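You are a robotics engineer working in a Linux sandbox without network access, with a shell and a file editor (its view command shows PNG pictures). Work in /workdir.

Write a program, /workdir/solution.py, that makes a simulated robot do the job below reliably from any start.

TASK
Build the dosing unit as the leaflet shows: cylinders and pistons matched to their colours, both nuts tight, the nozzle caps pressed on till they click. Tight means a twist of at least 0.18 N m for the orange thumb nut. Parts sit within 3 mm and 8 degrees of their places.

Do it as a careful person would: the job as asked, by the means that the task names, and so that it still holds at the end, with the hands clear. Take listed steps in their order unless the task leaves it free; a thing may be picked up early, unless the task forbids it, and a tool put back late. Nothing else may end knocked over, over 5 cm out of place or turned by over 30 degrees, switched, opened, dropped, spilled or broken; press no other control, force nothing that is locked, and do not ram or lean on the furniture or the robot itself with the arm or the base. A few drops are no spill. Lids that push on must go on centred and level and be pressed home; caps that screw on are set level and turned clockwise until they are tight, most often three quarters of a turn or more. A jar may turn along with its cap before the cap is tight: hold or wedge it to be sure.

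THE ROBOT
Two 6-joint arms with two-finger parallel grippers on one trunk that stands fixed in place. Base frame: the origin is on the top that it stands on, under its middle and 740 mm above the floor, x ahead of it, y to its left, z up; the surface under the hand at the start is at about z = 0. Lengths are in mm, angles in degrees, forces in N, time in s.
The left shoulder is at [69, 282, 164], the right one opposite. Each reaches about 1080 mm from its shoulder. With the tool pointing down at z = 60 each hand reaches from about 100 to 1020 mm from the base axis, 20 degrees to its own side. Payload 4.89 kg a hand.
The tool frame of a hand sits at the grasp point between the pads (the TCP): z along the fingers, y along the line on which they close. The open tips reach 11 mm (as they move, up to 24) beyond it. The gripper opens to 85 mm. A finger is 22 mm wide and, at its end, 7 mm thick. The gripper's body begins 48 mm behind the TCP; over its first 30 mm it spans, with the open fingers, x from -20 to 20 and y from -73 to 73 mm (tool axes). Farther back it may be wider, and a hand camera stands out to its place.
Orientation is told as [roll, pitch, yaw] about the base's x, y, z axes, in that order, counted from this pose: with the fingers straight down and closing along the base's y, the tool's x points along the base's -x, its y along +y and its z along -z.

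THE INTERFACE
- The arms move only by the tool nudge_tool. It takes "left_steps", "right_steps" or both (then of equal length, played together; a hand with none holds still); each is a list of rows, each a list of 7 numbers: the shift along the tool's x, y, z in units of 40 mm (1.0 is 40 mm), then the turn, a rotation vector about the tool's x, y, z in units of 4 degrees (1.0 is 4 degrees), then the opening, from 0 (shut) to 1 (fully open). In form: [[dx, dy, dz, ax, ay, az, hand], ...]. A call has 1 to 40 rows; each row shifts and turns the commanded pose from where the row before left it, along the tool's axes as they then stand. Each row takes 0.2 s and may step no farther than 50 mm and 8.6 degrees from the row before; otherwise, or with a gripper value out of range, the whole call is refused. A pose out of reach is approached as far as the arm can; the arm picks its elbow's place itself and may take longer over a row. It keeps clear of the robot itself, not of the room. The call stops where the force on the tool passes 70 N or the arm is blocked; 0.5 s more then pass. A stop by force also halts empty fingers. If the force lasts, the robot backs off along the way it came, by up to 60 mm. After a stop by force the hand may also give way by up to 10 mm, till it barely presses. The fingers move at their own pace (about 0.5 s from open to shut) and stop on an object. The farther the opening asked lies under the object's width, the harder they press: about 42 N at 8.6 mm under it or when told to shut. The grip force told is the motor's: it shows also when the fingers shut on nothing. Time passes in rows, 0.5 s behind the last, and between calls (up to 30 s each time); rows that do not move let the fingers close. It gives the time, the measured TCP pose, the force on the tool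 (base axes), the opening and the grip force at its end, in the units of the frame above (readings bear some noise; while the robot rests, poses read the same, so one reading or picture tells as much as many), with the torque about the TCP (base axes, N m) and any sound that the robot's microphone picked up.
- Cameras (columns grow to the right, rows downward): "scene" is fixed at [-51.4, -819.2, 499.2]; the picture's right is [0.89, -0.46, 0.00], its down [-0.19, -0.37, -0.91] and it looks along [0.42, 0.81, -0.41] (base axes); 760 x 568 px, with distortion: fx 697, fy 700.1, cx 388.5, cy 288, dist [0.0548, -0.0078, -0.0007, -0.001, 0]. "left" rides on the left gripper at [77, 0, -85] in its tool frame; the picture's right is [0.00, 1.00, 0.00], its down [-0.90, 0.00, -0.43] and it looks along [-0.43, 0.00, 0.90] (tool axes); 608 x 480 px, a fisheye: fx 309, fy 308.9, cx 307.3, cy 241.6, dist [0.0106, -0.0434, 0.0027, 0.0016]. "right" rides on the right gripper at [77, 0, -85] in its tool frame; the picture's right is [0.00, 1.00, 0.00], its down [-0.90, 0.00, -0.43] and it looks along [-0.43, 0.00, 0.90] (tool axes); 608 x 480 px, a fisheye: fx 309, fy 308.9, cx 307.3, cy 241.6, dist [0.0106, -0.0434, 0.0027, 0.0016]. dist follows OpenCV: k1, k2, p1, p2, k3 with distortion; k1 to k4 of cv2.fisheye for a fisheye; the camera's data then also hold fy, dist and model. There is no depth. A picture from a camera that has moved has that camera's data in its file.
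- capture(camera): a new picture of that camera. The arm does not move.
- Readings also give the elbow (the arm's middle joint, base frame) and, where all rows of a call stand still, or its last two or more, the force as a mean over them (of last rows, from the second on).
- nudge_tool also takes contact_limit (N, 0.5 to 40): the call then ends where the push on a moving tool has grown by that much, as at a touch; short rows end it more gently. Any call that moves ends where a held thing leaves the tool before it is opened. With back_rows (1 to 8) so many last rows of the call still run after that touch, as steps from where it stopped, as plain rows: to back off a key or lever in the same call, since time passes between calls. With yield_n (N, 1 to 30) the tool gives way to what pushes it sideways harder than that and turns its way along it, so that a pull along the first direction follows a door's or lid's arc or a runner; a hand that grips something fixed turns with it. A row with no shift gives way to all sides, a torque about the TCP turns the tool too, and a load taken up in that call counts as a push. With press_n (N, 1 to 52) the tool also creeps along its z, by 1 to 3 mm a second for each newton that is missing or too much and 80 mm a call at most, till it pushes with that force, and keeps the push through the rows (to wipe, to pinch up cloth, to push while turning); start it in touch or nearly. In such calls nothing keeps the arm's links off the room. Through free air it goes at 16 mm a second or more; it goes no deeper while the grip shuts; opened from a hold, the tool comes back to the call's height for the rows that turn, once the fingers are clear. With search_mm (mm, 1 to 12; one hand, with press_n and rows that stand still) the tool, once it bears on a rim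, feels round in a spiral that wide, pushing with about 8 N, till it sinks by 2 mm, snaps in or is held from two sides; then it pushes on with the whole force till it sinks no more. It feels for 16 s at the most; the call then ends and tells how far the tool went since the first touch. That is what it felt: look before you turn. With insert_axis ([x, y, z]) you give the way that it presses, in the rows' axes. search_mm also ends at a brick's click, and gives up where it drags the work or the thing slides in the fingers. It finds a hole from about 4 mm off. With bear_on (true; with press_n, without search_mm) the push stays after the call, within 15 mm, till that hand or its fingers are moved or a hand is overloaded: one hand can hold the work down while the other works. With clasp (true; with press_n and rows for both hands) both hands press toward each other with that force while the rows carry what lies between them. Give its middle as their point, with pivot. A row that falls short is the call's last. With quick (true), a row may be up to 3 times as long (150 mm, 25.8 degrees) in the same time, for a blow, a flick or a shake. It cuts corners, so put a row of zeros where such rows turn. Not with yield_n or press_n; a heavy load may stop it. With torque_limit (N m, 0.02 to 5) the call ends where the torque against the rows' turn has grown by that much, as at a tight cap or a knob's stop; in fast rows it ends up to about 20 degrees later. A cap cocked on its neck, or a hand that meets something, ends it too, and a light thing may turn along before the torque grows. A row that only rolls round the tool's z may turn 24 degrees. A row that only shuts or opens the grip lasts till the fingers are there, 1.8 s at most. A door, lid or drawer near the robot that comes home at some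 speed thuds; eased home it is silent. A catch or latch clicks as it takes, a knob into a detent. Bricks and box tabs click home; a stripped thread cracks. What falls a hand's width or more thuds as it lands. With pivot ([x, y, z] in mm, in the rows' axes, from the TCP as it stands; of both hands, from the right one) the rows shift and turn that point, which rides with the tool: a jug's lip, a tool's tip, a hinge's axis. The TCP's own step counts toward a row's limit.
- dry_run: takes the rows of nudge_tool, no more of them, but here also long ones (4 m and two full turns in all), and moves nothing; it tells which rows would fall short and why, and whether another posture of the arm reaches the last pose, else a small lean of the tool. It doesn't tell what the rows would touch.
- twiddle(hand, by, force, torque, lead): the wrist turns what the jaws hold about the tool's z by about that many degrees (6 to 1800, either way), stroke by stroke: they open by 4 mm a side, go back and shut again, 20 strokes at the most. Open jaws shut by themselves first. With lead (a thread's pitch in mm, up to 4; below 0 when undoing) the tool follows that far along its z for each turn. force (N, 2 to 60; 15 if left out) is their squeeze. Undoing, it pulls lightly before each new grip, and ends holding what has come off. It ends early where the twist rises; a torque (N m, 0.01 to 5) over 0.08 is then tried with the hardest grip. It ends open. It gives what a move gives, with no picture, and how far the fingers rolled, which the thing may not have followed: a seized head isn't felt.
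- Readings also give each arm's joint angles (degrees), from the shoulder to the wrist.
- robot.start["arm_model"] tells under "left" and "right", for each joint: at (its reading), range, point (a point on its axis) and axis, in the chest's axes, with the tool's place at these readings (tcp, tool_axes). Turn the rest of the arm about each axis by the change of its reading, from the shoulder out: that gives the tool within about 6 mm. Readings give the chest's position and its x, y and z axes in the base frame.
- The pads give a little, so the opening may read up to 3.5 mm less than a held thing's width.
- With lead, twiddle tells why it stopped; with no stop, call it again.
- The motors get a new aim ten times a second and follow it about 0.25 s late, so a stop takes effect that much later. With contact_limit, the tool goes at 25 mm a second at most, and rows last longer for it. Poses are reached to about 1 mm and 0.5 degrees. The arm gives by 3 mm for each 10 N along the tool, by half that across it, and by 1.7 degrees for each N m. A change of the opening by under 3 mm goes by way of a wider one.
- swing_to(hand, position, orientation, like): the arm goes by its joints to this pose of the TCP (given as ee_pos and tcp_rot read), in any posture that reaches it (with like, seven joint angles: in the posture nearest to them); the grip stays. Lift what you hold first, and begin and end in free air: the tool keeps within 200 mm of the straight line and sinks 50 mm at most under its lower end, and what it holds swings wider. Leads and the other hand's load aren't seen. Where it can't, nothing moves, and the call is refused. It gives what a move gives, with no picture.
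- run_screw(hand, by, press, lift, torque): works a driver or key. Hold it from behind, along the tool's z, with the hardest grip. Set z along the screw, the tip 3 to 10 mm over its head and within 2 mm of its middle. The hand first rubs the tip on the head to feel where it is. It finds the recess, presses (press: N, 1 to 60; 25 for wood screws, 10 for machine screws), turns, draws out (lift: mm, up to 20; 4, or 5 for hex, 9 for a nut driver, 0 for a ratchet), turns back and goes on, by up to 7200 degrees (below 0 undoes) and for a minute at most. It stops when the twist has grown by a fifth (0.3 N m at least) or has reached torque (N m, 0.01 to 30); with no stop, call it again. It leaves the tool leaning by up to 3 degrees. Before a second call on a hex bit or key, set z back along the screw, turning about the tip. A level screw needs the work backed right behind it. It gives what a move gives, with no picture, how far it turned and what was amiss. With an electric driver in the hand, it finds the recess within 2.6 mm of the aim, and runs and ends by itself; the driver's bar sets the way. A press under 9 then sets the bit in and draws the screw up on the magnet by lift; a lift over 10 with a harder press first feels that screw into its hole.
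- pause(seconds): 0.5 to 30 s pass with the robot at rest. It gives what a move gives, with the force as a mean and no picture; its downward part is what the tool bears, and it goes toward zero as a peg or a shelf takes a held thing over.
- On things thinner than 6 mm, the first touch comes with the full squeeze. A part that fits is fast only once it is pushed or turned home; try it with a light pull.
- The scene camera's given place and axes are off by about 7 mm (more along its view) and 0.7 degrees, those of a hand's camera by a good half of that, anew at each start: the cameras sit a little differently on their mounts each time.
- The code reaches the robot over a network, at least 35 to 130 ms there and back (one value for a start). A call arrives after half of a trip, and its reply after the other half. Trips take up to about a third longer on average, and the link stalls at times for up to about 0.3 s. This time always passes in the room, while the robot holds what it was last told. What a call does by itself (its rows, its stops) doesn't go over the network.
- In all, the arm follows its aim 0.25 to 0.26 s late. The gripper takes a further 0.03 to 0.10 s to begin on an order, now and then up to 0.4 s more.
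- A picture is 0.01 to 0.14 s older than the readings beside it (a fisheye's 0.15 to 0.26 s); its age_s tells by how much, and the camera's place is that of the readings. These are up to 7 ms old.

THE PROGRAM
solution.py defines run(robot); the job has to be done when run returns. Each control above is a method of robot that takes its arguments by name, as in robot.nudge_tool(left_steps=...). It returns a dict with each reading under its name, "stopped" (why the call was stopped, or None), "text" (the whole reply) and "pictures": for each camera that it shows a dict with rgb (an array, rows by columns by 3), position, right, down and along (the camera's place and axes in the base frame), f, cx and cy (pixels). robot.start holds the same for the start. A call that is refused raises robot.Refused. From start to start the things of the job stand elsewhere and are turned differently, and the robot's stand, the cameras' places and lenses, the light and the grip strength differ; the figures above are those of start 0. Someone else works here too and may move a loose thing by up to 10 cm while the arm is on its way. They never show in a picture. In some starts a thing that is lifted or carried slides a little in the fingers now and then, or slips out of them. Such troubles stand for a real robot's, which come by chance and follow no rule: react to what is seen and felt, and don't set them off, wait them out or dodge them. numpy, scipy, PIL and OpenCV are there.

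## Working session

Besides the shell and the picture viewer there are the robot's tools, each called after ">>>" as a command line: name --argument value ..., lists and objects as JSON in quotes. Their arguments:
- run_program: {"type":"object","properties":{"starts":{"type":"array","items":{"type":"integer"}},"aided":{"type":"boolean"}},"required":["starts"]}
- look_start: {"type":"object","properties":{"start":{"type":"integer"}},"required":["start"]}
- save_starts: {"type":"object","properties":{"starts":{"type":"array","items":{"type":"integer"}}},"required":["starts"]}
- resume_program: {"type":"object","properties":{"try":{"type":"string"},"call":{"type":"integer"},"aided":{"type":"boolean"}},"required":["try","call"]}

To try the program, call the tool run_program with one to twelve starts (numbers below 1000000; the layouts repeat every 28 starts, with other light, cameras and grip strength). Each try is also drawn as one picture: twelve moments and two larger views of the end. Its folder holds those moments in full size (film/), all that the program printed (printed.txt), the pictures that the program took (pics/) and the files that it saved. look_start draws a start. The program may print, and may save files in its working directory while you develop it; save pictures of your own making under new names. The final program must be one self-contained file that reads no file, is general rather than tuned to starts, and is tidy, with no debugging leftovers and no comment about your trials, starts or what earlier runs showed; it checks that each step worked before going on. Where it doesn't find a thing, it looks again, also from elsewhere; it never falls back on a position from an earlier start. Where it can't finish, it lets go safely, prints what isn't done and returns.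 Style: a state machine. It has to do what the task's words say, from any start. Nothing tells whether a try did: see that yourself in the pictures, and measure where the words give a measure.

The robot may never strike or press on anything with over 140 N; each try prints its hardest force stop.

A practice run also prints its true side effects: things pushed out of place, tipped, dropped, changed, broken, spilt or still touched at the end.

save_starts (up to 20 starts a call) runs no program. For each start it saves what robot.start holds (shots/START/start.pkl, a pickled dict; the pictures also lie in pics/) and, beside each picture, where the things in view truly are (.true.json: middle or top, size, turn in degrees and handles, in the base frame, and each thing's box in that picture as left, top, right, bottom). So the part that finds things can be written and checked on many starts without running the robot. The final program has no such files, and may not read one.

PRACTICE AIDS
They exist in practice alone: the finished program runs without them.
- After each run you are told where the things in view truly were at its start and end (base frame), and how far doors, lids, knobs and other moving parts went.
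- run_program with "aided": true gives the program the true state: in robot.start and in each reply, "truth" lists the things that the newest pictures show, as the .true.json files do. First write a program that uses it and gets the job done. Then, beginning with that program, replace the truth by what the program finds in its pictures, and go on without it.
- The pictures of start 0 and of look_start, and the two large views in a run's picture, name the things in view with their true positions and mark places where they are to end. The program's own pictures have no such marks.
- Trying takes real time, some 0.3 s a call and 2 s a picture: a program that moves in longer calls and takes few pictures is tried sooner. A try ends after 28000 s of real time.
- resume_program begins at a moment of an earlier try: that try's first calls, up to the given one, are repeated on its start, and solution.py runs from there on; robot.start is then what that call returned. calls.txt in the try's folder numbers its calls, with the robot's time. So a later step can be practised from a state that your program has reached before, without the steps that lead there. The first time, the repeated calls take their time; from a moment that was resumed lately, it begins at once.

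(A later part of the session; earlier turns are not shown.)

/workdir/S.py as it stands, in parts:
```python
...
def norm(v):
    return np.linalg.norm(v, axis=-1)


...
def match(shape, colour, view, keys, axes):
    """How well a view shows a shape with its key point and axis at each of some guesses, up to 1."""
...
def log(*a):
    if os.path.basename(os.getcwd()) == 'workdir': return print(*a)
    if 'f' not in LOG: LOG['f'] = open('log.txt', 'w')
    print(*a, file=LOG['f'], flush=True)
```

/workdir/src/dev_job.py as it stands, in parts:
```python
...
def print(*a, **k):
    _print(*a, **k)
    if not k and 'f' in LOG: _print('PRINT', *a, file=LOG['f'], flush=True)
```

>>> run_program --starts '[3122,3123,3125,3127,3130,3132,3133,3135]' --aided true

```text
start 3122: the program ran to its end; ended at 1015 s after 417 calls; force stops 0; side effects: none; picture: runs/027_start3122/film.png
truly, at the start (base frame, mm): red pump cylinder middle [458.0, 328.0, 28.0], turned -145.0 degrees; red piston middle [154.0, -78.0, 36.0], turned -76.0 degrees; filling nozzle middle [200.0, -113.0, 8.0], turned 170.0 degrees; green pump cylinder middle [472.0, 265.0, 28.0], turned -179.0 degrees; green piston middle [314.0, -165.0, 36.0], turned -97.0 degrees; filling nozzle middle [497.0, -200.0, 8.0], turned -148.0 degrees; yellow pump cylinder middle [332.0, 196.0, 28.0], turned 2.0 degrees; yellow piston middle [300.0, -251.0, 36.0], turned -84.0 degrees; filling nozzle middle [242.0, -36.0, 8.0], turned -4.0 degrees; black drive bar middle [268.0, 171.0, 16.0], turned -83.0 degrees; purple nozzle cap middle [442.0, 222.0, 8.0], turned 164.0 degrees; purple nozzle cap middle [306.0, -37.0, 8.0], turned 88.0 degrees; purple nozzle cap middle [147.0, -280.0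, 8.0], turned -67.0 degrees; orange thumb nut middle [489.0, 57.0, 9.0], turned 101.0 degrees; orange thumb nut middle [194.0, 54.0, 9.0], turned 54.0 degrees; leaflet middle [636.0, 40.0, 133.0], turned -90.0 degrees
truly, at the end (base frame, mm): red pump cylinder middle [425.0, 94.0, 40.0], turned 73.0 degrees; red piston middle [425.0, 94.0, 58.0], turned -77.0 degrees; filling nozzle middle [200.0, -113.0, 8.0], turned 170.0 degrees; green pump cylinder middle [424.0, 41.0, 40.0], turned -11.0 degrees; green piston middle [425.0, 40.0, 58.0], turned -79.0 degrees; filling nozzle middle [497.0, -200.0, 8.0], turned -148.0 degrees; yellow pump cylinder middle [425.0, -13.0, 40.0], turned -28.0 degrees; yellow piston middle [425.0, -14.0, 58.0], turned -72.0 degrees; filling nozzle middle [242.0, -36.0, 8.0], turned -4.0 degrees; black drive bar middle [430.0, 40.0, 100.0], turned -87.0 degrees; purple nozzle cap middle [442.0, 222.0, 8.0], turned 164.0 degrees; purple nozzle cap middle [306.0, -37.0, 8.0], turned 88.0 degrees; purple nozzle cap middle [147.0, -280.0, 8.0], turned -67.0 degrees; orange thumb nut middle [425.0, 138.0, 104.0], turned 5.0 degrees; orange thumb nut middle [402.0, -58.0, 37.0], turned 110.0 degrees; blue rotor disc middle [397.0, -450.0, 4.0], turned 90.0 degrees
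transfer: test drop
transfer: the left arm was stopped on its way up: stopped in row 7 (left hand): the held thing left the tool; the commanded pose is now the measured one
the green cylinder did not stay in its place
transfer: the right arm did not get through: stopped in row 1 (right hand): the held thing left the tool; the commanded pose is now the measured one
the red cylinder did not stay in its place
transfer: test drop
no grip was found for the nut
no grip was found for the nut
grasp: the fingers met something on their way down to the nut
find: the right arm did not get through: it fell short
the nut was not found
Not done: nut, nozzle, nozzle, nozzle, cap, cap, cap

start 3123: the program ran to its end; ended at 845 s after 337 calls; force stops 0; side effects: none; picture: runs/027_start3123/film.png
truly, at the start (base frame, mm): red pump cylinder middle [273.0, 183.0, 28.0], turned -104.0 degrees; red piston middle [70.0, -49.0, 36.0], turned -27.0 degrees; filling nozzle middle [178.0, -183.0, 8.0], turned -68.0 degrees; green pump cylinder middle [450.0, 17.0, 28.0], turned -114.0 degrees; green piston middle [252.0, -261.0, 36.0], turned -22.0 degrees; filling nozzle middle [136.0, 4.0, 8.0], turned 166.0 degrees; yellow pump cylinder middle [446.0, 206.0, 28.0], turned -170.0 degrees; yellow piston middle [375.0, 141.0, 36.0], turned -106.0 degrees; filling nozzle middle [224.0, -73.0, 8.0], turned 163.0 degrees; black drive bar middle [205.0, 111.0, 16.0], turned -88.0 degrees; purple nozzle cap middle [444.0, -30.0, 8.0], turned 146.0 degrees; purple nozzle cap middle [214.0, -391.0, 8.0], turned -45.0 degrees; purple nozzle cap middle [454.0, -116.0, 8.0], turned -96.0 degrees; orange thumb nut middle [449.0, 275.0, 9.0], turned -125.0 degrees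; orange thumb nut middle [273.0, -86.0, 9.0], turned 166.0 degrees; leaflet middle [586.0, -10.0, 133.0], turned -90.0 degrees
truly, at the end (base frame, mm): red pump cylinder middle [375.0, 44.0, 40.0], turned -119.0 degrees; red piston middle [375.0, 44.0, 58.0], turned -101.0 degrees; filling nozzle middle [178.0, -183.0, 8.0], turned -68.0 degrees; green pump cylinder middle [375.0, -9.0, 40.0], turned 34.0 degrees; green piston middle [375.0, -9.0, 58.0], turned -9.0 degrees; filling nozzle middle [136.0, 4.0, 8.0], turned 166.0 degrees; yellow pump cylinder middle [375.0, -64.0, 40.0], turned -12.0 degrees; yellow piston middle [375.0, -64.0, 58.0], turned -103.0 degrees; filling nozzle middle [224.0, -73.0, 8.0], turned 163.0 degrees; black drive bar middle [375.0, -10.0, 91.0], turned -90.0 degrees; purple nozzle cap middle [444.0, -30.0, 8.0], turned 146.0 degrees; purple nozzle cap middle [214.0, -391.0, 8.0], turned -45.0 degrees; purple nozzle cap middle [454.0, -116.0, 8.0], turned -96.0 degrees; orange thumb nut middle [79.0, 612.0, 14.0], turned 116.0 degrees; orange thumb nut middle [375.0, -108.0, 104.0], turned -130.0 degrees; steel rotor middle [437.0, -500.0, 19.0], turned 90.0 degrees
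transfer: test drop
the green cylinder is not where it was seen
transfer: test drop
the nut was not found
Not done: nut, nozzle, nozzle, nozzle, cap, cap, cap

start 3125: the program ran to its end; ended at 1453 s after 418 calls; force stops 0; side effects: none; picture: runs/027_start3125/film.png
truly, at the start (base frame, mm): red pump cylinder middle [103.0, 5.0, 28.0], turned 15.0 degrees; red piston middle [420.0, -214.0, 36.0], turned -112.0 degrees; filling nozzle middle [220.0, -351.0, 8.0], turned 10.0 degrees; green pump cylinder middle [610.0, 179.0, 28.0], turned -58.0 degrees; green piston middle [219.0, -202.0, 36.0], turned 168.0 degrees; filling nozzle middle [124.0, -155.0, 8.0], turned -112.0 degrees; yellow pump cylinder middle [280.0, 80.0, 28.0], turned 60.0 degrees; yellow piston middle [504.0, -428.0, 36.0], turned 132.0 degrees; filling nozzle middle [167.0, -272.0, 8.0], turned 165.0 degrees; black drive bar middle [215.0, -45.0, 16.0], turned -87.0 degrees; purple nozzle cap middle [447.0, -286.0, 8.0], turned 66.0 degrees; purple nozzle cap middle [445.0, -158.0, 8.0], turned 21.0 degrees; purple nozzle cap middle [466.0, -359.0, 8.0], turned 70.0 degrees; orange thumb nut middle [445.0, -63.0, 9.0], turned -37.0 degrees; orange thumb nut middle [399.0, 66.0, 9.0], turned -23.0 degrees; leaflet middle [579.0, -98.0, 133.0], turned -90.0 degrees
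truly, at the end (base frame, mm): red pump cylinder middle [376.0, -56.0, 40.0], turned -32.0 degrees; red piston middle [376.0, -56.0, 58.0], turned -34.0 degrees; filling nozzle middle [307.0, -110.0, 62.0], turned 167.0 degrees; green pump cylinder middle [376.0, -110.0, 40.0], turned -73.0 degrees; green piston middle [375.0, -110.0, 58.0], turned 167.0 degrees; filling nozzle middle [358.0, -70.0, 36.0], turned 52.0 degrees; yellow pump cylinder middle [374.0, -164.0, 40.0], turned 128.0 degrees; yellow piston middle [374.0, -163.0, 58.0], turned 162.0 degrees; filling nozzle middle [307.0, -164.0, 62.0], turned 5.0 degrees; black drive bar middle [375.0, -109.0, 91.0], turned -90.0 degrees; purple nozzle cap middle [447.0, -286.0, 8.0], turned 66.0 degrees; purple nozzle cap middle [445.0, -158.0, 8.0], turned 21.0 degrees; purple nozzle cap middle [466.0, -359.0, 8.0], turned 70.0 degrees; orange thumb nut middle [375.0, -12.0, 104.0], turned -144.0 degrees; orange thumb nut middle [375.0, -208.0, 104.0], turned -79.0 degrees; worn roller middle [377.0, -520.0, 11.0], turned 90.0 degrees
transfer: test drop
transfer: test drop
the nut is not where it was seen
transfer: test drop
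transfer: test drop
no grip was found for the nozzle
no grip was found for the nozzle
no grip was found for the nozzle
no grip was found for the nozzle
no grip was found for the nozzle
no grip was found for the nozzle
no grip was found for the nozzle
no grip was found for the nozzle
no grip was found for the nozzle
Not done: nozzle, cap, cap, cap

start 3127: the program ran to its end; ended at 1693 s after 654 calls; force stops 0; side effects: none; picture: runs/027_start3127/film.png
truly, at the start (base frame, mm): red pump cylinder middle [458.0, 217.0, 28.0], turned -16.0 degrees; red piston middle [234.0, -302.0, 36.0], turned 106.0 degrees; filling nozzle middle [439.0, -359.0, 8.0], turned 48.0 degrees; green pump cylinder middle [517.0, 136.0, 28.0], turned 50.0 degrees; green piston middle [76.0, -271.0, 36.0], turned 41.0 degrees; filling nozzle middle [220.0, -396.0, 8.0], turned 39.0 degrees; yellow pump cylinder middle [450.0, -99.0, 28.0], turned -89.0 degrees; yellow piston middle [443.0, -225.0, 36.0], turned 80.0 degrees; filling nozzle middle [244.0, -236.0, 8.0], turned -1.0 degrees; black drive bar middle [172.0, -92.0, 16.0], turned -88.0 degrees; purple nozzle cap middle [509.0, -431.0, 8.0], turned -35.0 degrees; purple nozzle cap middle [454.0, -277.0, 8.0], turned 108.0 degrees; purple nozzle cap middle [232.0, -146.0, 8.0], turned 21.0 degrees; orange thumb nut middle [386.0, 39.0, 9.0], turned -80.0 degrees; orange thumb nut middle [436.0, 1.0, 9.0], turned 111.0 degrees; leaflet middle [586.0, -160.0, 133.0], turned -90.0 degrees
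truly, at the end (base frame, mm): red pump cylinder middle [375.0, -105.0, 40.0], turned -14.0 degrees; red piston middle [375.0, -106.0, 58.0], turned 106.0 degrees; filling nozzle middle [307.0, -160.0, 62.0], turned 23.0 degrees; green pump cylinder middle [376.0, -160.0, 40.0], turned 26.0 degrees; green piston middle [376.0, -160.0, 58.0], turned -35.0 degrees; filling nozzle middle [308.0, -214.0, 62.0], turned 154.0 degrees; yellow pump cylinder middle [375.0, -214.0, 40.0], turned -57.0 degrees; yellow piston middle [375.0, -214.0, 58.0], turned 33.0 degrees; filling nozzle middle [308.0, -106.0, 62.0], turned -33.0 degrees; black drive bar middle [375.0, -160.0, 91.0], turned -90.0 degrees; purple nozzle cap middle [330.0, -148.0, 36.0], turned -92.0 degrees; purple nozzle cap middle [308.0, -214.0, 90.0], turned 94.0 degrees; purple nozzle cap middle [308.0, -106.0, 90.0], turned 33.0 degrees; orange thumb nut middle [375.0, -62.0, 104.0], turned 19.0 degrees; orange thumb nut middle [375.0, -258.0, 104.0], turned 11.0 degrees; roller middle [417.0, -510.0, 11.0], turned 90.0 degrees
the yellow cylinder is not where it was seen
transfer: test drop
transfer: the left arm was stopped on its way up: stopped in row 7 (left hand): the held thing left the tool; the commanded pose is now the measured one
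transfer: test drop
transfer: the left arm did not get through: stopped in row 11 (left hand): the held thing left the tool; the commanded pose is now the measured one
transfer: test drop
transfer: test drop
transfer: the nozzle has slipped out of the fingers
the nozzle is not where it was seen
transfer: test drop
the cap was not found
Not done: cap

start 3130: the program ran to its end; ended at 886 s after 310 calls; force stops 0; side effects: none; picture: runs/027_start3130/film.png
truly, at the start (base frame, mm): red pump cylinder middle [373.0, 59.0, 28.0], turned -169.0 degrees; red piston middle [470.0, -122.0, 36.0], turned 8.0 degrees; filling nozzle middle [162.0, -41.0, 8.0], turned -30.0 degrees; green pump cylinder middle [456.0, 128.0, 28.0], turned 149.0 degrees; green piston middle [502.0, -197.0, 36.0], turned -99.0 degrees; filling nozzle middle [576.0, -376.0, 8.0], turned -71.0 degrees; yellow pump cylinder middle [478.0, 50.0, 28.0], turned 82.0 degrees; yellow piston middle [482.0, -276.0, 36.0], turned -85.0 degrees; filling nozzle middle [544.0, -367.0, 8.0], turned -28.0 degrees; black drive bar middle [271.0, -50.0, 16.0], turned -74.0 degrees; purple nozzle cap middle [250.0, -239.0, 8.0], turned -54.0 degrees; purple nozzle cap middle [307.0, -392.0, 8.0], turned -88.0 degrees; purple nozzle cap middle [198.0, -203.0, 8.0], turned 137.0 degrees; orange thumb nut middle [525.0, 228.0, 9.0], turned -92.0 degrees; orange thumb nut middle [232.0, 152.0, 9.0], turned -91.0 degrees; leaflet middle [634.0, -99.0, 133.0], turned -90.0 degrees
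truly, at the end (base frame, mm): red pump cylinder middle [424.0, -56.0, 40.0], turned 177.0 degrees; red piston middle [425.0, -56.0, 58.0], turned 22.0 degrees; filling nozzle middle [162.0, -41.0, 8.0], turned -30.0 degrees; green pump cylinder middle [424.0, -110.0, 40.0], turned 100.0 degrees; green piston middle [424.0, -110.0, 58.0], turned -85.0 degrees; filling nozzle middle [576.0, -376.0, 8.0], turned -70.0 degrees; yellow pump cylinder middle [426.0, -164.0, 40.0], turned 65.0 degrees; yellow piston middle [426.0, -164.0, 58.0], turned -56.0 degrees; filling nozzle middle [554.0, -370.0, 8.0], turned 140.0 degrees; black drive bar middle [425.0, -110.0, 91.0], turned -90.0 degrees; purple nozzle cap middle [250.0, -239.0, 8.0], turned -54.0 degrees; purple nozzle cap middle [307.0, -392.0, 8.0], turned -88.0 degrees; purple nozzle cap middle [198.0, -203.0, 8.0], turned 137.0 degrees; orange thumb nut middle [425.0, -208.0, 104.0], turned 157.0 degrees; orange thumb nut middle [24.0, 324.0, 14.0], turned -3.0 degrees; worn roller middle [427.0, -520.0, 11.0], turned 90.0 degrees
transfer: test drop
transfer: test drop
transfer: test drop
no grip was found for the nut
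no grip was found for the nut
no grip was found for the nut
no grip was found for the nut
no grip was found for the nut
no grip was found for the nut
no grip was found for the nut
no grip was found for the nut
no grip was found for the nut
Not done: nut, nozzle, nozzle, nozzle, cap, cap, cap

start 3132: the program ran to its end; ended at 922 s after 387 calls; force stops 0; side effects: dose nut0 on the floor; picture: runs/027_start3132/film.png
truly, at the start (base frame, mm): red pump cylinder middle [501.0, -55.0, 28.0], turned -51.0 degrees; red piston middle [285.0, -173.0, 36.0], turned -105.0 degrees; filling nozzle middle [375.0, 133.0, 8.0], turned 76.0 degrees; green pump cylinder middle [473.0, 314.0, 28.0], turned 26.0 degrees; green piston middle [212.0, -16.0, 36.0], turned -55.0 degrees; filling nozzle middle [492.0, -173.0, 8.0], turned -83.0 degrees; yellow pump cylinder middle [420.0, 190.0, 28.0], turned 132.0 degrees; yellow piston middle [252.0, -268.0, 36.0], turned 95.0 degrees; filling nozzle middle [188.0, -84.0, 8.0], turned 128.0 degrees; black drive bar middle [267.0, 0.0, 16.0], turned -90.0 degrees; purple nozzle cap middle [112.0, -211.0, 8.0], turned -119.0 degrees; purple nozzle cap middle [493.0, -236.0, 8.0], turned 132.0 degrees; purple nozzle cap middle [306.0, -126.0, 8.0], turned 143.0 degrees; orange thumb nut middle [169.0, 99.0, 9.0], turned 21.0 degrees; orange thumb nut middle [213.0, 153.0, 9.0], turned 109.0 degrees; leaflet middle [636.0, -60.0, 133.0], turned -90.0 degrees
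truly, at the end (base frame, mm): red pump cylinder middle [425.0, -6.0, 40.0], turned -13.0 degrees; red piston middle [425.0, -6.0, 58.0], turned -69.0 degrees; filling nozzle middle [427.0, 219.0, 8.0], turned 58.0 degrees; green pump cylinder middle [425.0, -60.0, 40.0], turned 17.0 degrees; green piston middle [425.0, -60.0, 58.0], turned -71.0 degrees; filling nozzle middle [492.0, -173.0, 8.0], turned -83.0 degrees; yellow pump cylinder middle [424.0, -114.0, 40.0], turned 101.0 degrees; yellow piston middle [424.0, -114.0, 58.0], turned 110.0 degrees; filling nozzle middle [188.0, -84.0, 8.0], turned 128.0 degrees; black drive bar middle [425.0, -60.0, 91.0], turned -90.0 degrees; purple nozzle cap middle [112.0, -211.0, 8.0], turned -119.0 degrees; purple nozzle cap middle [493.0, -236.0, 8.0], turned 132.0 degrees; purple nozzle cap middle [306.0, -126.0, 8.0], turned 143.0 degrees; orange thumb nut middle [425.0, -158.0, 104.0], turned 19.0 degrees; worn roller middle [427.0, -470.0, 11.0], turned 90.0 degrees; black thumb nut middle [327.0, -490.0, 9.0], turned 90.0 degrees
transfer: the left arm was stopped on its way up: stopped in row 7 (left hand): the held thing left the tool; the commanded pose is now the measured one
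transfer: test drop
grasp: the fingers met something on their way down to the red cylinder
transfer: test drop
transfer: test drop
the nut was not found
Not done: nut, nozzle, nozzle, nozzle, cap, cap, cap

start 3133: the program ran to its end; ended at 1509 s after 540 calls; force stops 0; side effects: none; picture: runs/027_start3133/film.png
truly, at the start (base frame, mm): red pump cylinder middle [480.0, 117.0, 28.0], turned 119.0 degrees; red piston middle [481.0, -226.0, 36.0], turned 25.0 degrees; filling nozzle middle [293.0, -85.0, 8.0], turned 107.0 degrees; green pump cylinder middle [430.0, 213.0, 28.0], turned 155.0 degrees; green piston middle [485.0, -95.0, 36.0], turned 82.0 degrees; filling nozzle middle [322.0, 23.0, 8.0], turned 12.0 degrees; yellow pump cylinder middle [476.0, -30.0, 28.0], turned -4.0 degrees; yellow piston middle [243.0, -154.0, 36.0], turned -134.0 degrees; filling nozzle middle [370.0, -84.0, 8.0], turned -79.0 degrees; black drive bar middle [236.0, 61.0, 16.0], turned -105.0 degrees; purple nozzle cap middle [406.0, 269.0, 8.0], turned 87.0 degrees; purple nozzle cap middle [325.0, -233.0, 8.0], turned -19.0 degrees; purple nozzle cap middle [319.0, -269.0, 8.0], turned -81.0 degrees; orange thumb nut middle [503.0, 373.0, 9.0], turned 19.0 degrees; orange thumb nut middle [438.0, 334.0, 9.0], turned 89.0 degrees; leaflet middle [619.0, 3.0, 133.0], turned -90.0 degrees
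truly, at the end (base frame, mm): red pump cylinder middle [426.0, 94.0, 40.0], turned 91.0 degrees; red piston middle [426.0, 94.0, 58.0], turned 56.0 degrees; filling nozzle middle [357.0, 40.0, 62.0], turned 156.0 degrees; green pump cylinder middle [425.0, 40.0, 40.0], turned 139.0 degrees; green piston middle [426.0, 40.0, 58.0], turned 93.0 degrees; filling nozzle middle [422.0, 103.0, 103.0], turned 118.0 degrees; yellow pump cylinder middle [425.0, -14.0, 40.0], turned 23.0 degrees; yellow piston middle [425.0, -14.0, 58.0], turned -138.0 degrees; filling nozzle middle [357.0, -14.0, 62.0], turned 34.0 degrees; black drive bar middle [425.0, 39.0, 91.0], turned -90.0 degrees; purple nozzle cap middle [406.0, 269.0, 8.0], turned 87.0 degrees; purple nozzle cap middle [325.0, -233.0, 8.0], turned -19.0 degrees; purple nozzle cap middle [319.0, -269.0, 8.0], turned -81.0 degrees; orange thumb nut middle [425.0, -58.0, 104.0], turned -110.0 degrees; orange thumb nut middle [425.0, 138.0, 104.0], turned -96.0 degrees; blue rotor disc middle [397.0, -450.0, 4.0], turned 90.0 degrees
transfer: test drop
transfer: test drop
transfer: test drop
transfer: test drop
the nozzle is not where it was seen
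the nozzle is not where it was seen
the nozzle is not where it was seen
the nozzle was not found
Not done: nozzle, cap, cap, cap

start 3135: the program ran to its end; ended at 1734 s after 658 calls; force stops 0; side effects: none; picture: runs/027_start3135/film.png
truly, at the start (base frame, mm): red pump cylinder middle [285.0, 116.0, 28.0], turned 128.0 degrees; red piston middle [236.0, -313.0, 36.0], turned -18.0 degrees; filling nozzle middle [201.0, -432.0, 8.0], turned -137.0 degrees; green pump cylinder middle [272.0, -45.0, 28.0], turned -78.0 degrees; green piston middle [265.0, -188.0, 36.0], turned -133.0 degrees; filling nozzle middle [447.0, -405.0, 8.0], turned 16.0 degrees; yellow pump cylinder middle [97.0, -21.0, 28.0], turned -130.0 degrees; yellow piston middle [133.0, -141.0, 36.0], turned 67.0 degrees; filling nozzle middle [94.0, -251.0, 8.0], turned -110.0 degrees; black drive bar middle [212.0, -50.0, 16.0], turned -90.0 degrees; purple nozzle cap middle [117.0, 32.0, 8.0], turned 106.0 degrees; purple nozzle cap middle [193.0, -322.0, 8.0], turned 37.0 degrees; purple nozzle cap middle [159.0, -68.0, 8.0], turned 60.0 degrees; orange thumb nut middle [230.0, 137.0, 9.0], turned -160.0 degrees; orange thumb nut middle [381.0, 46.0, 9.0], turned -8.0 degrees; leaflet middle [568.0, -144.0, 133.0], turned -92.0 degrees
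truly, at the end (base frame, mm): red pump cylinder middle [375.0, -56.0, 40.0], turned 113.0 degrees; red piston middle [375.0, -56.0, 58.0], turned 12.0 degrees; filling nozzle middle [307.0, -110.0, 62.0], turned -32.0 degrees; green pump cylinder middle [376.0, -110.0, 40.0], turned -66.0 degrees; green piston middle [376.0, -110.0, 58.0], turned -137.0 degrees; filling nozzle middle [307.0, -56.0, 62.0], turned 102.0 degrees; yellow pump cylinder middle [375.0, -164.0, 40.0], turned -159.0 degrees; yellow piston middle [375.0, -164.0, 58.0], turned 25.0 degrees; filling nozzle middle [307.0, -164.0, 62.0], turned -161.0 degrees; black drive bar middle [375.0, -110.0, 91.0], turned -90.0 degrees; purple nozzle cap middle [307.0, -56.0, 90.0], turned 91.0 degrees; purple nozzle cap middle [524.0, 245.0, 8.0], turned 91.0 degrees; purple nozzle cap middle [307.0, -164.0, 90.0], turned 29.0 degrees; orange thumb nut middle [375.0, -12.0, 104.0], turned 105.0 degrees; orange thumb nut middle [375.0, -208.0, 104.0], turned -166.0 degrees; worn roller middle [377.0, -520.0, 11.0], turned 90.0 degrees
the yellow cylinder is not where it was seen
transfer: test drop
transfer: the left arm was stopped on its way up: stopped in row 7 (left hand): the held thing left the tool; the commanded pose is now the measured one
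grasp: the right arm did not get through: it fell short
grasp: the right arm did not get through: it fell short
transfer: test drop
no grip was found for the red piston
transfer: test drop
transfer: test drop
transfer: test drop
no grip was found for the cap
insert: the cap does not go into its place
Not done: cap
```

```bash
cd /workdir; cat > t_slip.py <<'E'
import glob,re,json,numpy as np
n=0
for d in sorted(glob.glob('runs/01[5-9]*')+glob.glob('runs/02[0-9]*')+glob.glob('runs/03*')):
    if d[5:8] in ('016','019','020'): continue
    try: L=open(d+'/log.txt').read().splitlines()
    except: continue
    n+=1; cur=None
    for l in L:
        if l.startswith('=='): cur=l
        if 'held thing left' in l and not l.startswith(('!!','PRINT')) and cur:
            m=re.match(r'== t\d+ call \d+ ([a-z ]+) \[(.*?)\].* to \[(.*?)\]',cur); p=re.findall(r'\[([-\d., ]+)\]',l)
            if not m or not p: continue
            a,b,c=(np.array([float(x) for x in s.replace(',',' ').split()]) for s in (m.group(2),m.group(3),p[-1]))
            print(d[5:8],d[-4:],m.group(1).split()[-1],'from src %.0f, to goal %.0f, z %.0f'%(np.linalg.norm((c-a)[:2]),np.linalg.norm((c-b)[:2]),c[2]))
print(n,'runs')
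E
python3 t_slip.py; grep -vE '^\s+(lead|bar lead|other)|PRINT' runs/027_start3122/log.txt | sed -n '17,200p' | cut -c1-150 | grep -vE '^recheck|^insert.*nudge 0 0 height -?[0-3]\.'
```

```text
015 2805 cylinder from src 1, to goal 456, z 110
015 2805 bar from src 1, to goal 217, z 84
015 2805 nozzle from src 5, to goal 333, z 78
017 2815 nozzle from src 3, to goal 78, z 79
017 2815 nozzle from src 1, to goal 429, z 85
017 2823 nozzle from src 1, to goal 562, z 76
018 2810 nut from src 81, to goal 377, z 347
021 2812 bar from src 1, to goal 162, z 82
021 2812 cap from src 6, to goal 195, z 78
021 2820 nozzle from src 531, to goal 62, z 129
024 3052 nozzle from src 157, to goal 36, z 52
025 3082 nozzle from src 359, to goal 41, z 135
025 3083 nozzle from src 6, to goal 331, z 78
026 3105 cylinder from src 3, to goal 170, z 201
026 3105 cylinder from src 17, to goal 228, z 81
027 3122 cylinder from src 2, to goal 238, z 110
027 3122 cylinder from src 15, to goal 167, z 80
027 3127 cylinder from src 0, to goal 333, z 110
027 3127 bar from src 201, to goal 13, z 147
027 3132 cylinder from src 1, to goal 377, z 111
027 3135 cylinder from src 1, to goal 194, z 109
72 runs
   cap (array([441.69, 221.16,   7.8 ]), array([ 0., -0.,  1.]))
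   cap (array([ 147.94, -278.92,    7.8 ]), array([ 0., -0.,  1.]))
   cap (array([306.17, -36.25,   7.8 ]), array([0., 0., 1.]))
== t89 call 50 yellow cylinder [331.75 195.41  39.15] left c2 slant 0 g14/8 lift 0.0 to [425.03 -14.06  12.  ]
   seat yellow cylinder shift [-0.59 -0.09 -0.  ] share 0.78 True
== t147 call 65 green cylinder [472.36 264.52  39.15] left c2 slant 0 g14/8 lift 0.0 to [424.97  39.94  12.  ]
DROPPED green cylinder at [  6.  11. 201.] 
** recover done t167 call 79
** find done t183 call 87
== t183 call 87 green cylinder [399.3   20.26  43.1 ] right c7 slant 90 g14/8 lift 0.0 to [ 564.15 -310.     14.9 ]
== t220 call 105 red cylinder [458.31 327.79  39.15] left c2 slant 0 g14/8 lift 0.0 to [424.92  93.94  12.  ]
    113 nudge_tool stopped in row 7 (left hand): the held thing left the tool; the commanded pose is now the measured one [458.2, 329.6, 110.1] 0.1 
!! SETBACK in transfer: the left arm was stopped on its way up: stopped in row 7 (left hand): the held thing left the tool; the commanded pose is now 
** recover done t236 call 114
** find done t254 call 122
== t254 call 122 green cylinder [ 525.82 -308.91   14.9 ] right c17 slant 55 g14/8 lift 3.0 to [424.97  39.94  12.  ]
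insert green cylinder nudge 0 0 height 4.3 lift 3.0 off [-0.07 -0.27] 
   seat green cylinder shift [ 0.16 -0.13 -0.44] share 0.8 False
   seat green cylinder shift [-0.02 -0.28  0.17] share 0.66 False
   seat green cylinder shift [-0.09 -0.31  0.29] share 0.66 False
** find done t328 call 152
== t328 call 152 red cylinder [457.18 272.8   14.9 ] right c20 slant -55 g14/8 lift 0.0 to [424.92  93.94  12.  ]
    162 nudge_tool stopped in row 1 (right hand): the held thing left the tool; the commanded pose is now the measured one [457.6, 257.8, 80.0] 0.0 
!! SETBACK in transfer: the right arm did not get through: stopped in row 1 (right hand): the held thing left the tool; the commanded pose is now the 
** recover done t352 call 163
** find done t377 call 172
== t377 call 172 red cylinder [455.37 252.11  14.9 ] left c25 slant 55 g14/8 lift 0.0 to [424.92  93.94  12.  ]
   seat red cylinder shift [ 0.16 -0.19  1.41] share 0.65 False
   seat red cylinder shift [0.4  0.5  0.01] share 0.64 False
   seat green cylinder shift [-0.62 -0.31 -0.21] share 0.7 True
   seat red cylinder shift [ 0.32  0.46 -0.07] share 0.64 False
** find done t439 call 199
   seat red cylinder shift [ 0.27  0.29 -0.88] share 0.82 True
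** find done t477 call 220
== t477 call 220 yellow piston [ 300.89 -250.71   55.6 ] right c4 slant 15 g14/8 lift 3.0 to [425.03 -14.06  22.  ]
   seat yellow piston shift [ 0.11  0.04 -1.2 ] share 0.84 True
== t508 call 235 green piston [ 314.65 -165.28   55.6 ] right c4 slant 0 g14/8 lift 3.0 to [424.97  39.94  22.  ]
   seat green piston shift [-0.81  0.76 -0.05] share 0.9 True
== t537 call 253 red piston [154.58 -77.35  55.6 ] right c4 slant 0 g14/8 lift 3.0 to [424.92  93.94  22.  ]
   seat red piston shift [ 0.35 -0.08 -1.16] share 0.84 True
== t564 call 269 drive bar [268.23 171.24  15.66] left c4 slant 0 g14/8 lift 0.0 to [424.97  39.94  87.  ]
   seat drive bar shift [ 0.02 -0.72  0.03] share 0.79 True
== t595 call 287 nut [489.38  57.01  11.7 ] left c5 slant 0 g14/8 lift 0.0 to [424.87 137.94  95.  ]
insert nut nudge 0 0 height 5.3 lift 0.0 off [ 0.18 -0.33] 
    300 twiddle None [424.7, 138.0, 124.9] 41.0 
    302 twiddle None [424.8, 138.2, 122.8] 41.0 
    304 twiddle the twist at the wrist rose to the torque asked for [425.0, 138.0, 123.4] 41.0 
   seat nut shift [0.09 0.38 0.64] share 0.82 True
== t776 call 307 nut [194.64  53.91  11.7 ] left c3 slant 0 g14/8 lift 0.0 to [425.08 -58.06  95.  ]
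DROPPED nut at [-30. -88. 148.] 
** recover done t793 call 319
** find done t816 call 328
** find done t855 call 350
** find done t878 call 356
** find done t918 call 378
   (choose took 8s cpu)
** find done t942 call 384
** find done t982 call 406
== t982 call 406 nut [401.67 -57.73  34.3 ] right c27 slant 145 g14/8 lift 3.0 to [195.   23.3  13.3]
    412 nudge_tool stopped in row 5 (right hand): the force on the tool changed by as much as was asked; the commanded pose now l [396.4, -54.2, 78.7]
!! SETBACK in grasp: the fingers met something on their way down to the nut
** recover done t1003 call 413
!! SETBACK in find: the right arm did not get through: it fell short
** recover done t1011 call 416
** finish done t1015 call 417
```

```bash
cd /workdir && ls && wc -l src/*.py && ls old && ls -d runs* tries* 2>/dev/null | head
```

```text
S.py
bases.pkl
build.py
cal007.npy
cal007_0.npy
cal007_10.npy
cal007_m1.npy
cal007_m2.npy
cal_new.pkl
dv.py
ed.py
fake.py
fake2.py
geo.py
lay.py
lib0.py
old
pics
runs
runsum.sh
shots
solution.py
src
start0
t7.py
t_a.py
t_b.py
t_c.py
t_c2.py
t_c3.py
t_cal.py
t_cal2.py
t_cal3.py
t_case.py
t_d.py
t_e1.py
t_e10.py
t_e11.py
t_e12.py
t_e13.py
t_e2.py
t_e3.py
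t_e4.py
t_e5.py
t_e6.py
t_e7.py
t_e8.py
t_e9.py
t_f.py
t_g0.py
t_g1.py
t_g2.py
t_g3.py
t_h.py
t_h2.py
t_i.py
t_i2.py
t_i3.py
t_j.py
t_k.py
t_k2.py
t_m.py
t_mc.py
t_mem.py
t_n.py
t_n2.py
t_nut.py
t_p.py
t_plan.py
t_q.py
t_q2.py
t_q2b.py
t_q3.py
t_q4.py
t_q5.py
t_q6.py
t_r.py
t_reg.py
t_s.py
t_scene.py
t_slip.py
t_t.py
t_v.py
t_w.py
t_w2.py
t_z.py
t_z2.py
util.py
v
x.py
y.py
    27 src/dev_band.py
    22 src/dev_drop.py
    49 src/dev_job.py
     9 src/dev_log.py
    33 src/dev_probe.py
    31 src/dev_probe2.py
    14 src/dev_probe3.py
    65 src/dev_survey.py
   189 src/m0_geometry.py
   131 src/m1_camera.py
   150 src/m2_edges.py
   250 src/m3_shapes.py
   401 src/m4_finding.py
   174 src/m5_world.py
   136 src/m6_arm.py
   316 src/m7_planning.py
   430 src/m8_job.py
  2427 total
solution_exp.py
src_015
src_017
src_018
src_022
src_025
src_026
src_027
t1.py
t2.py
t3.py
t4.py
t5.py
t6.py
t8.py
t9.py
runs
runsum.sh
```

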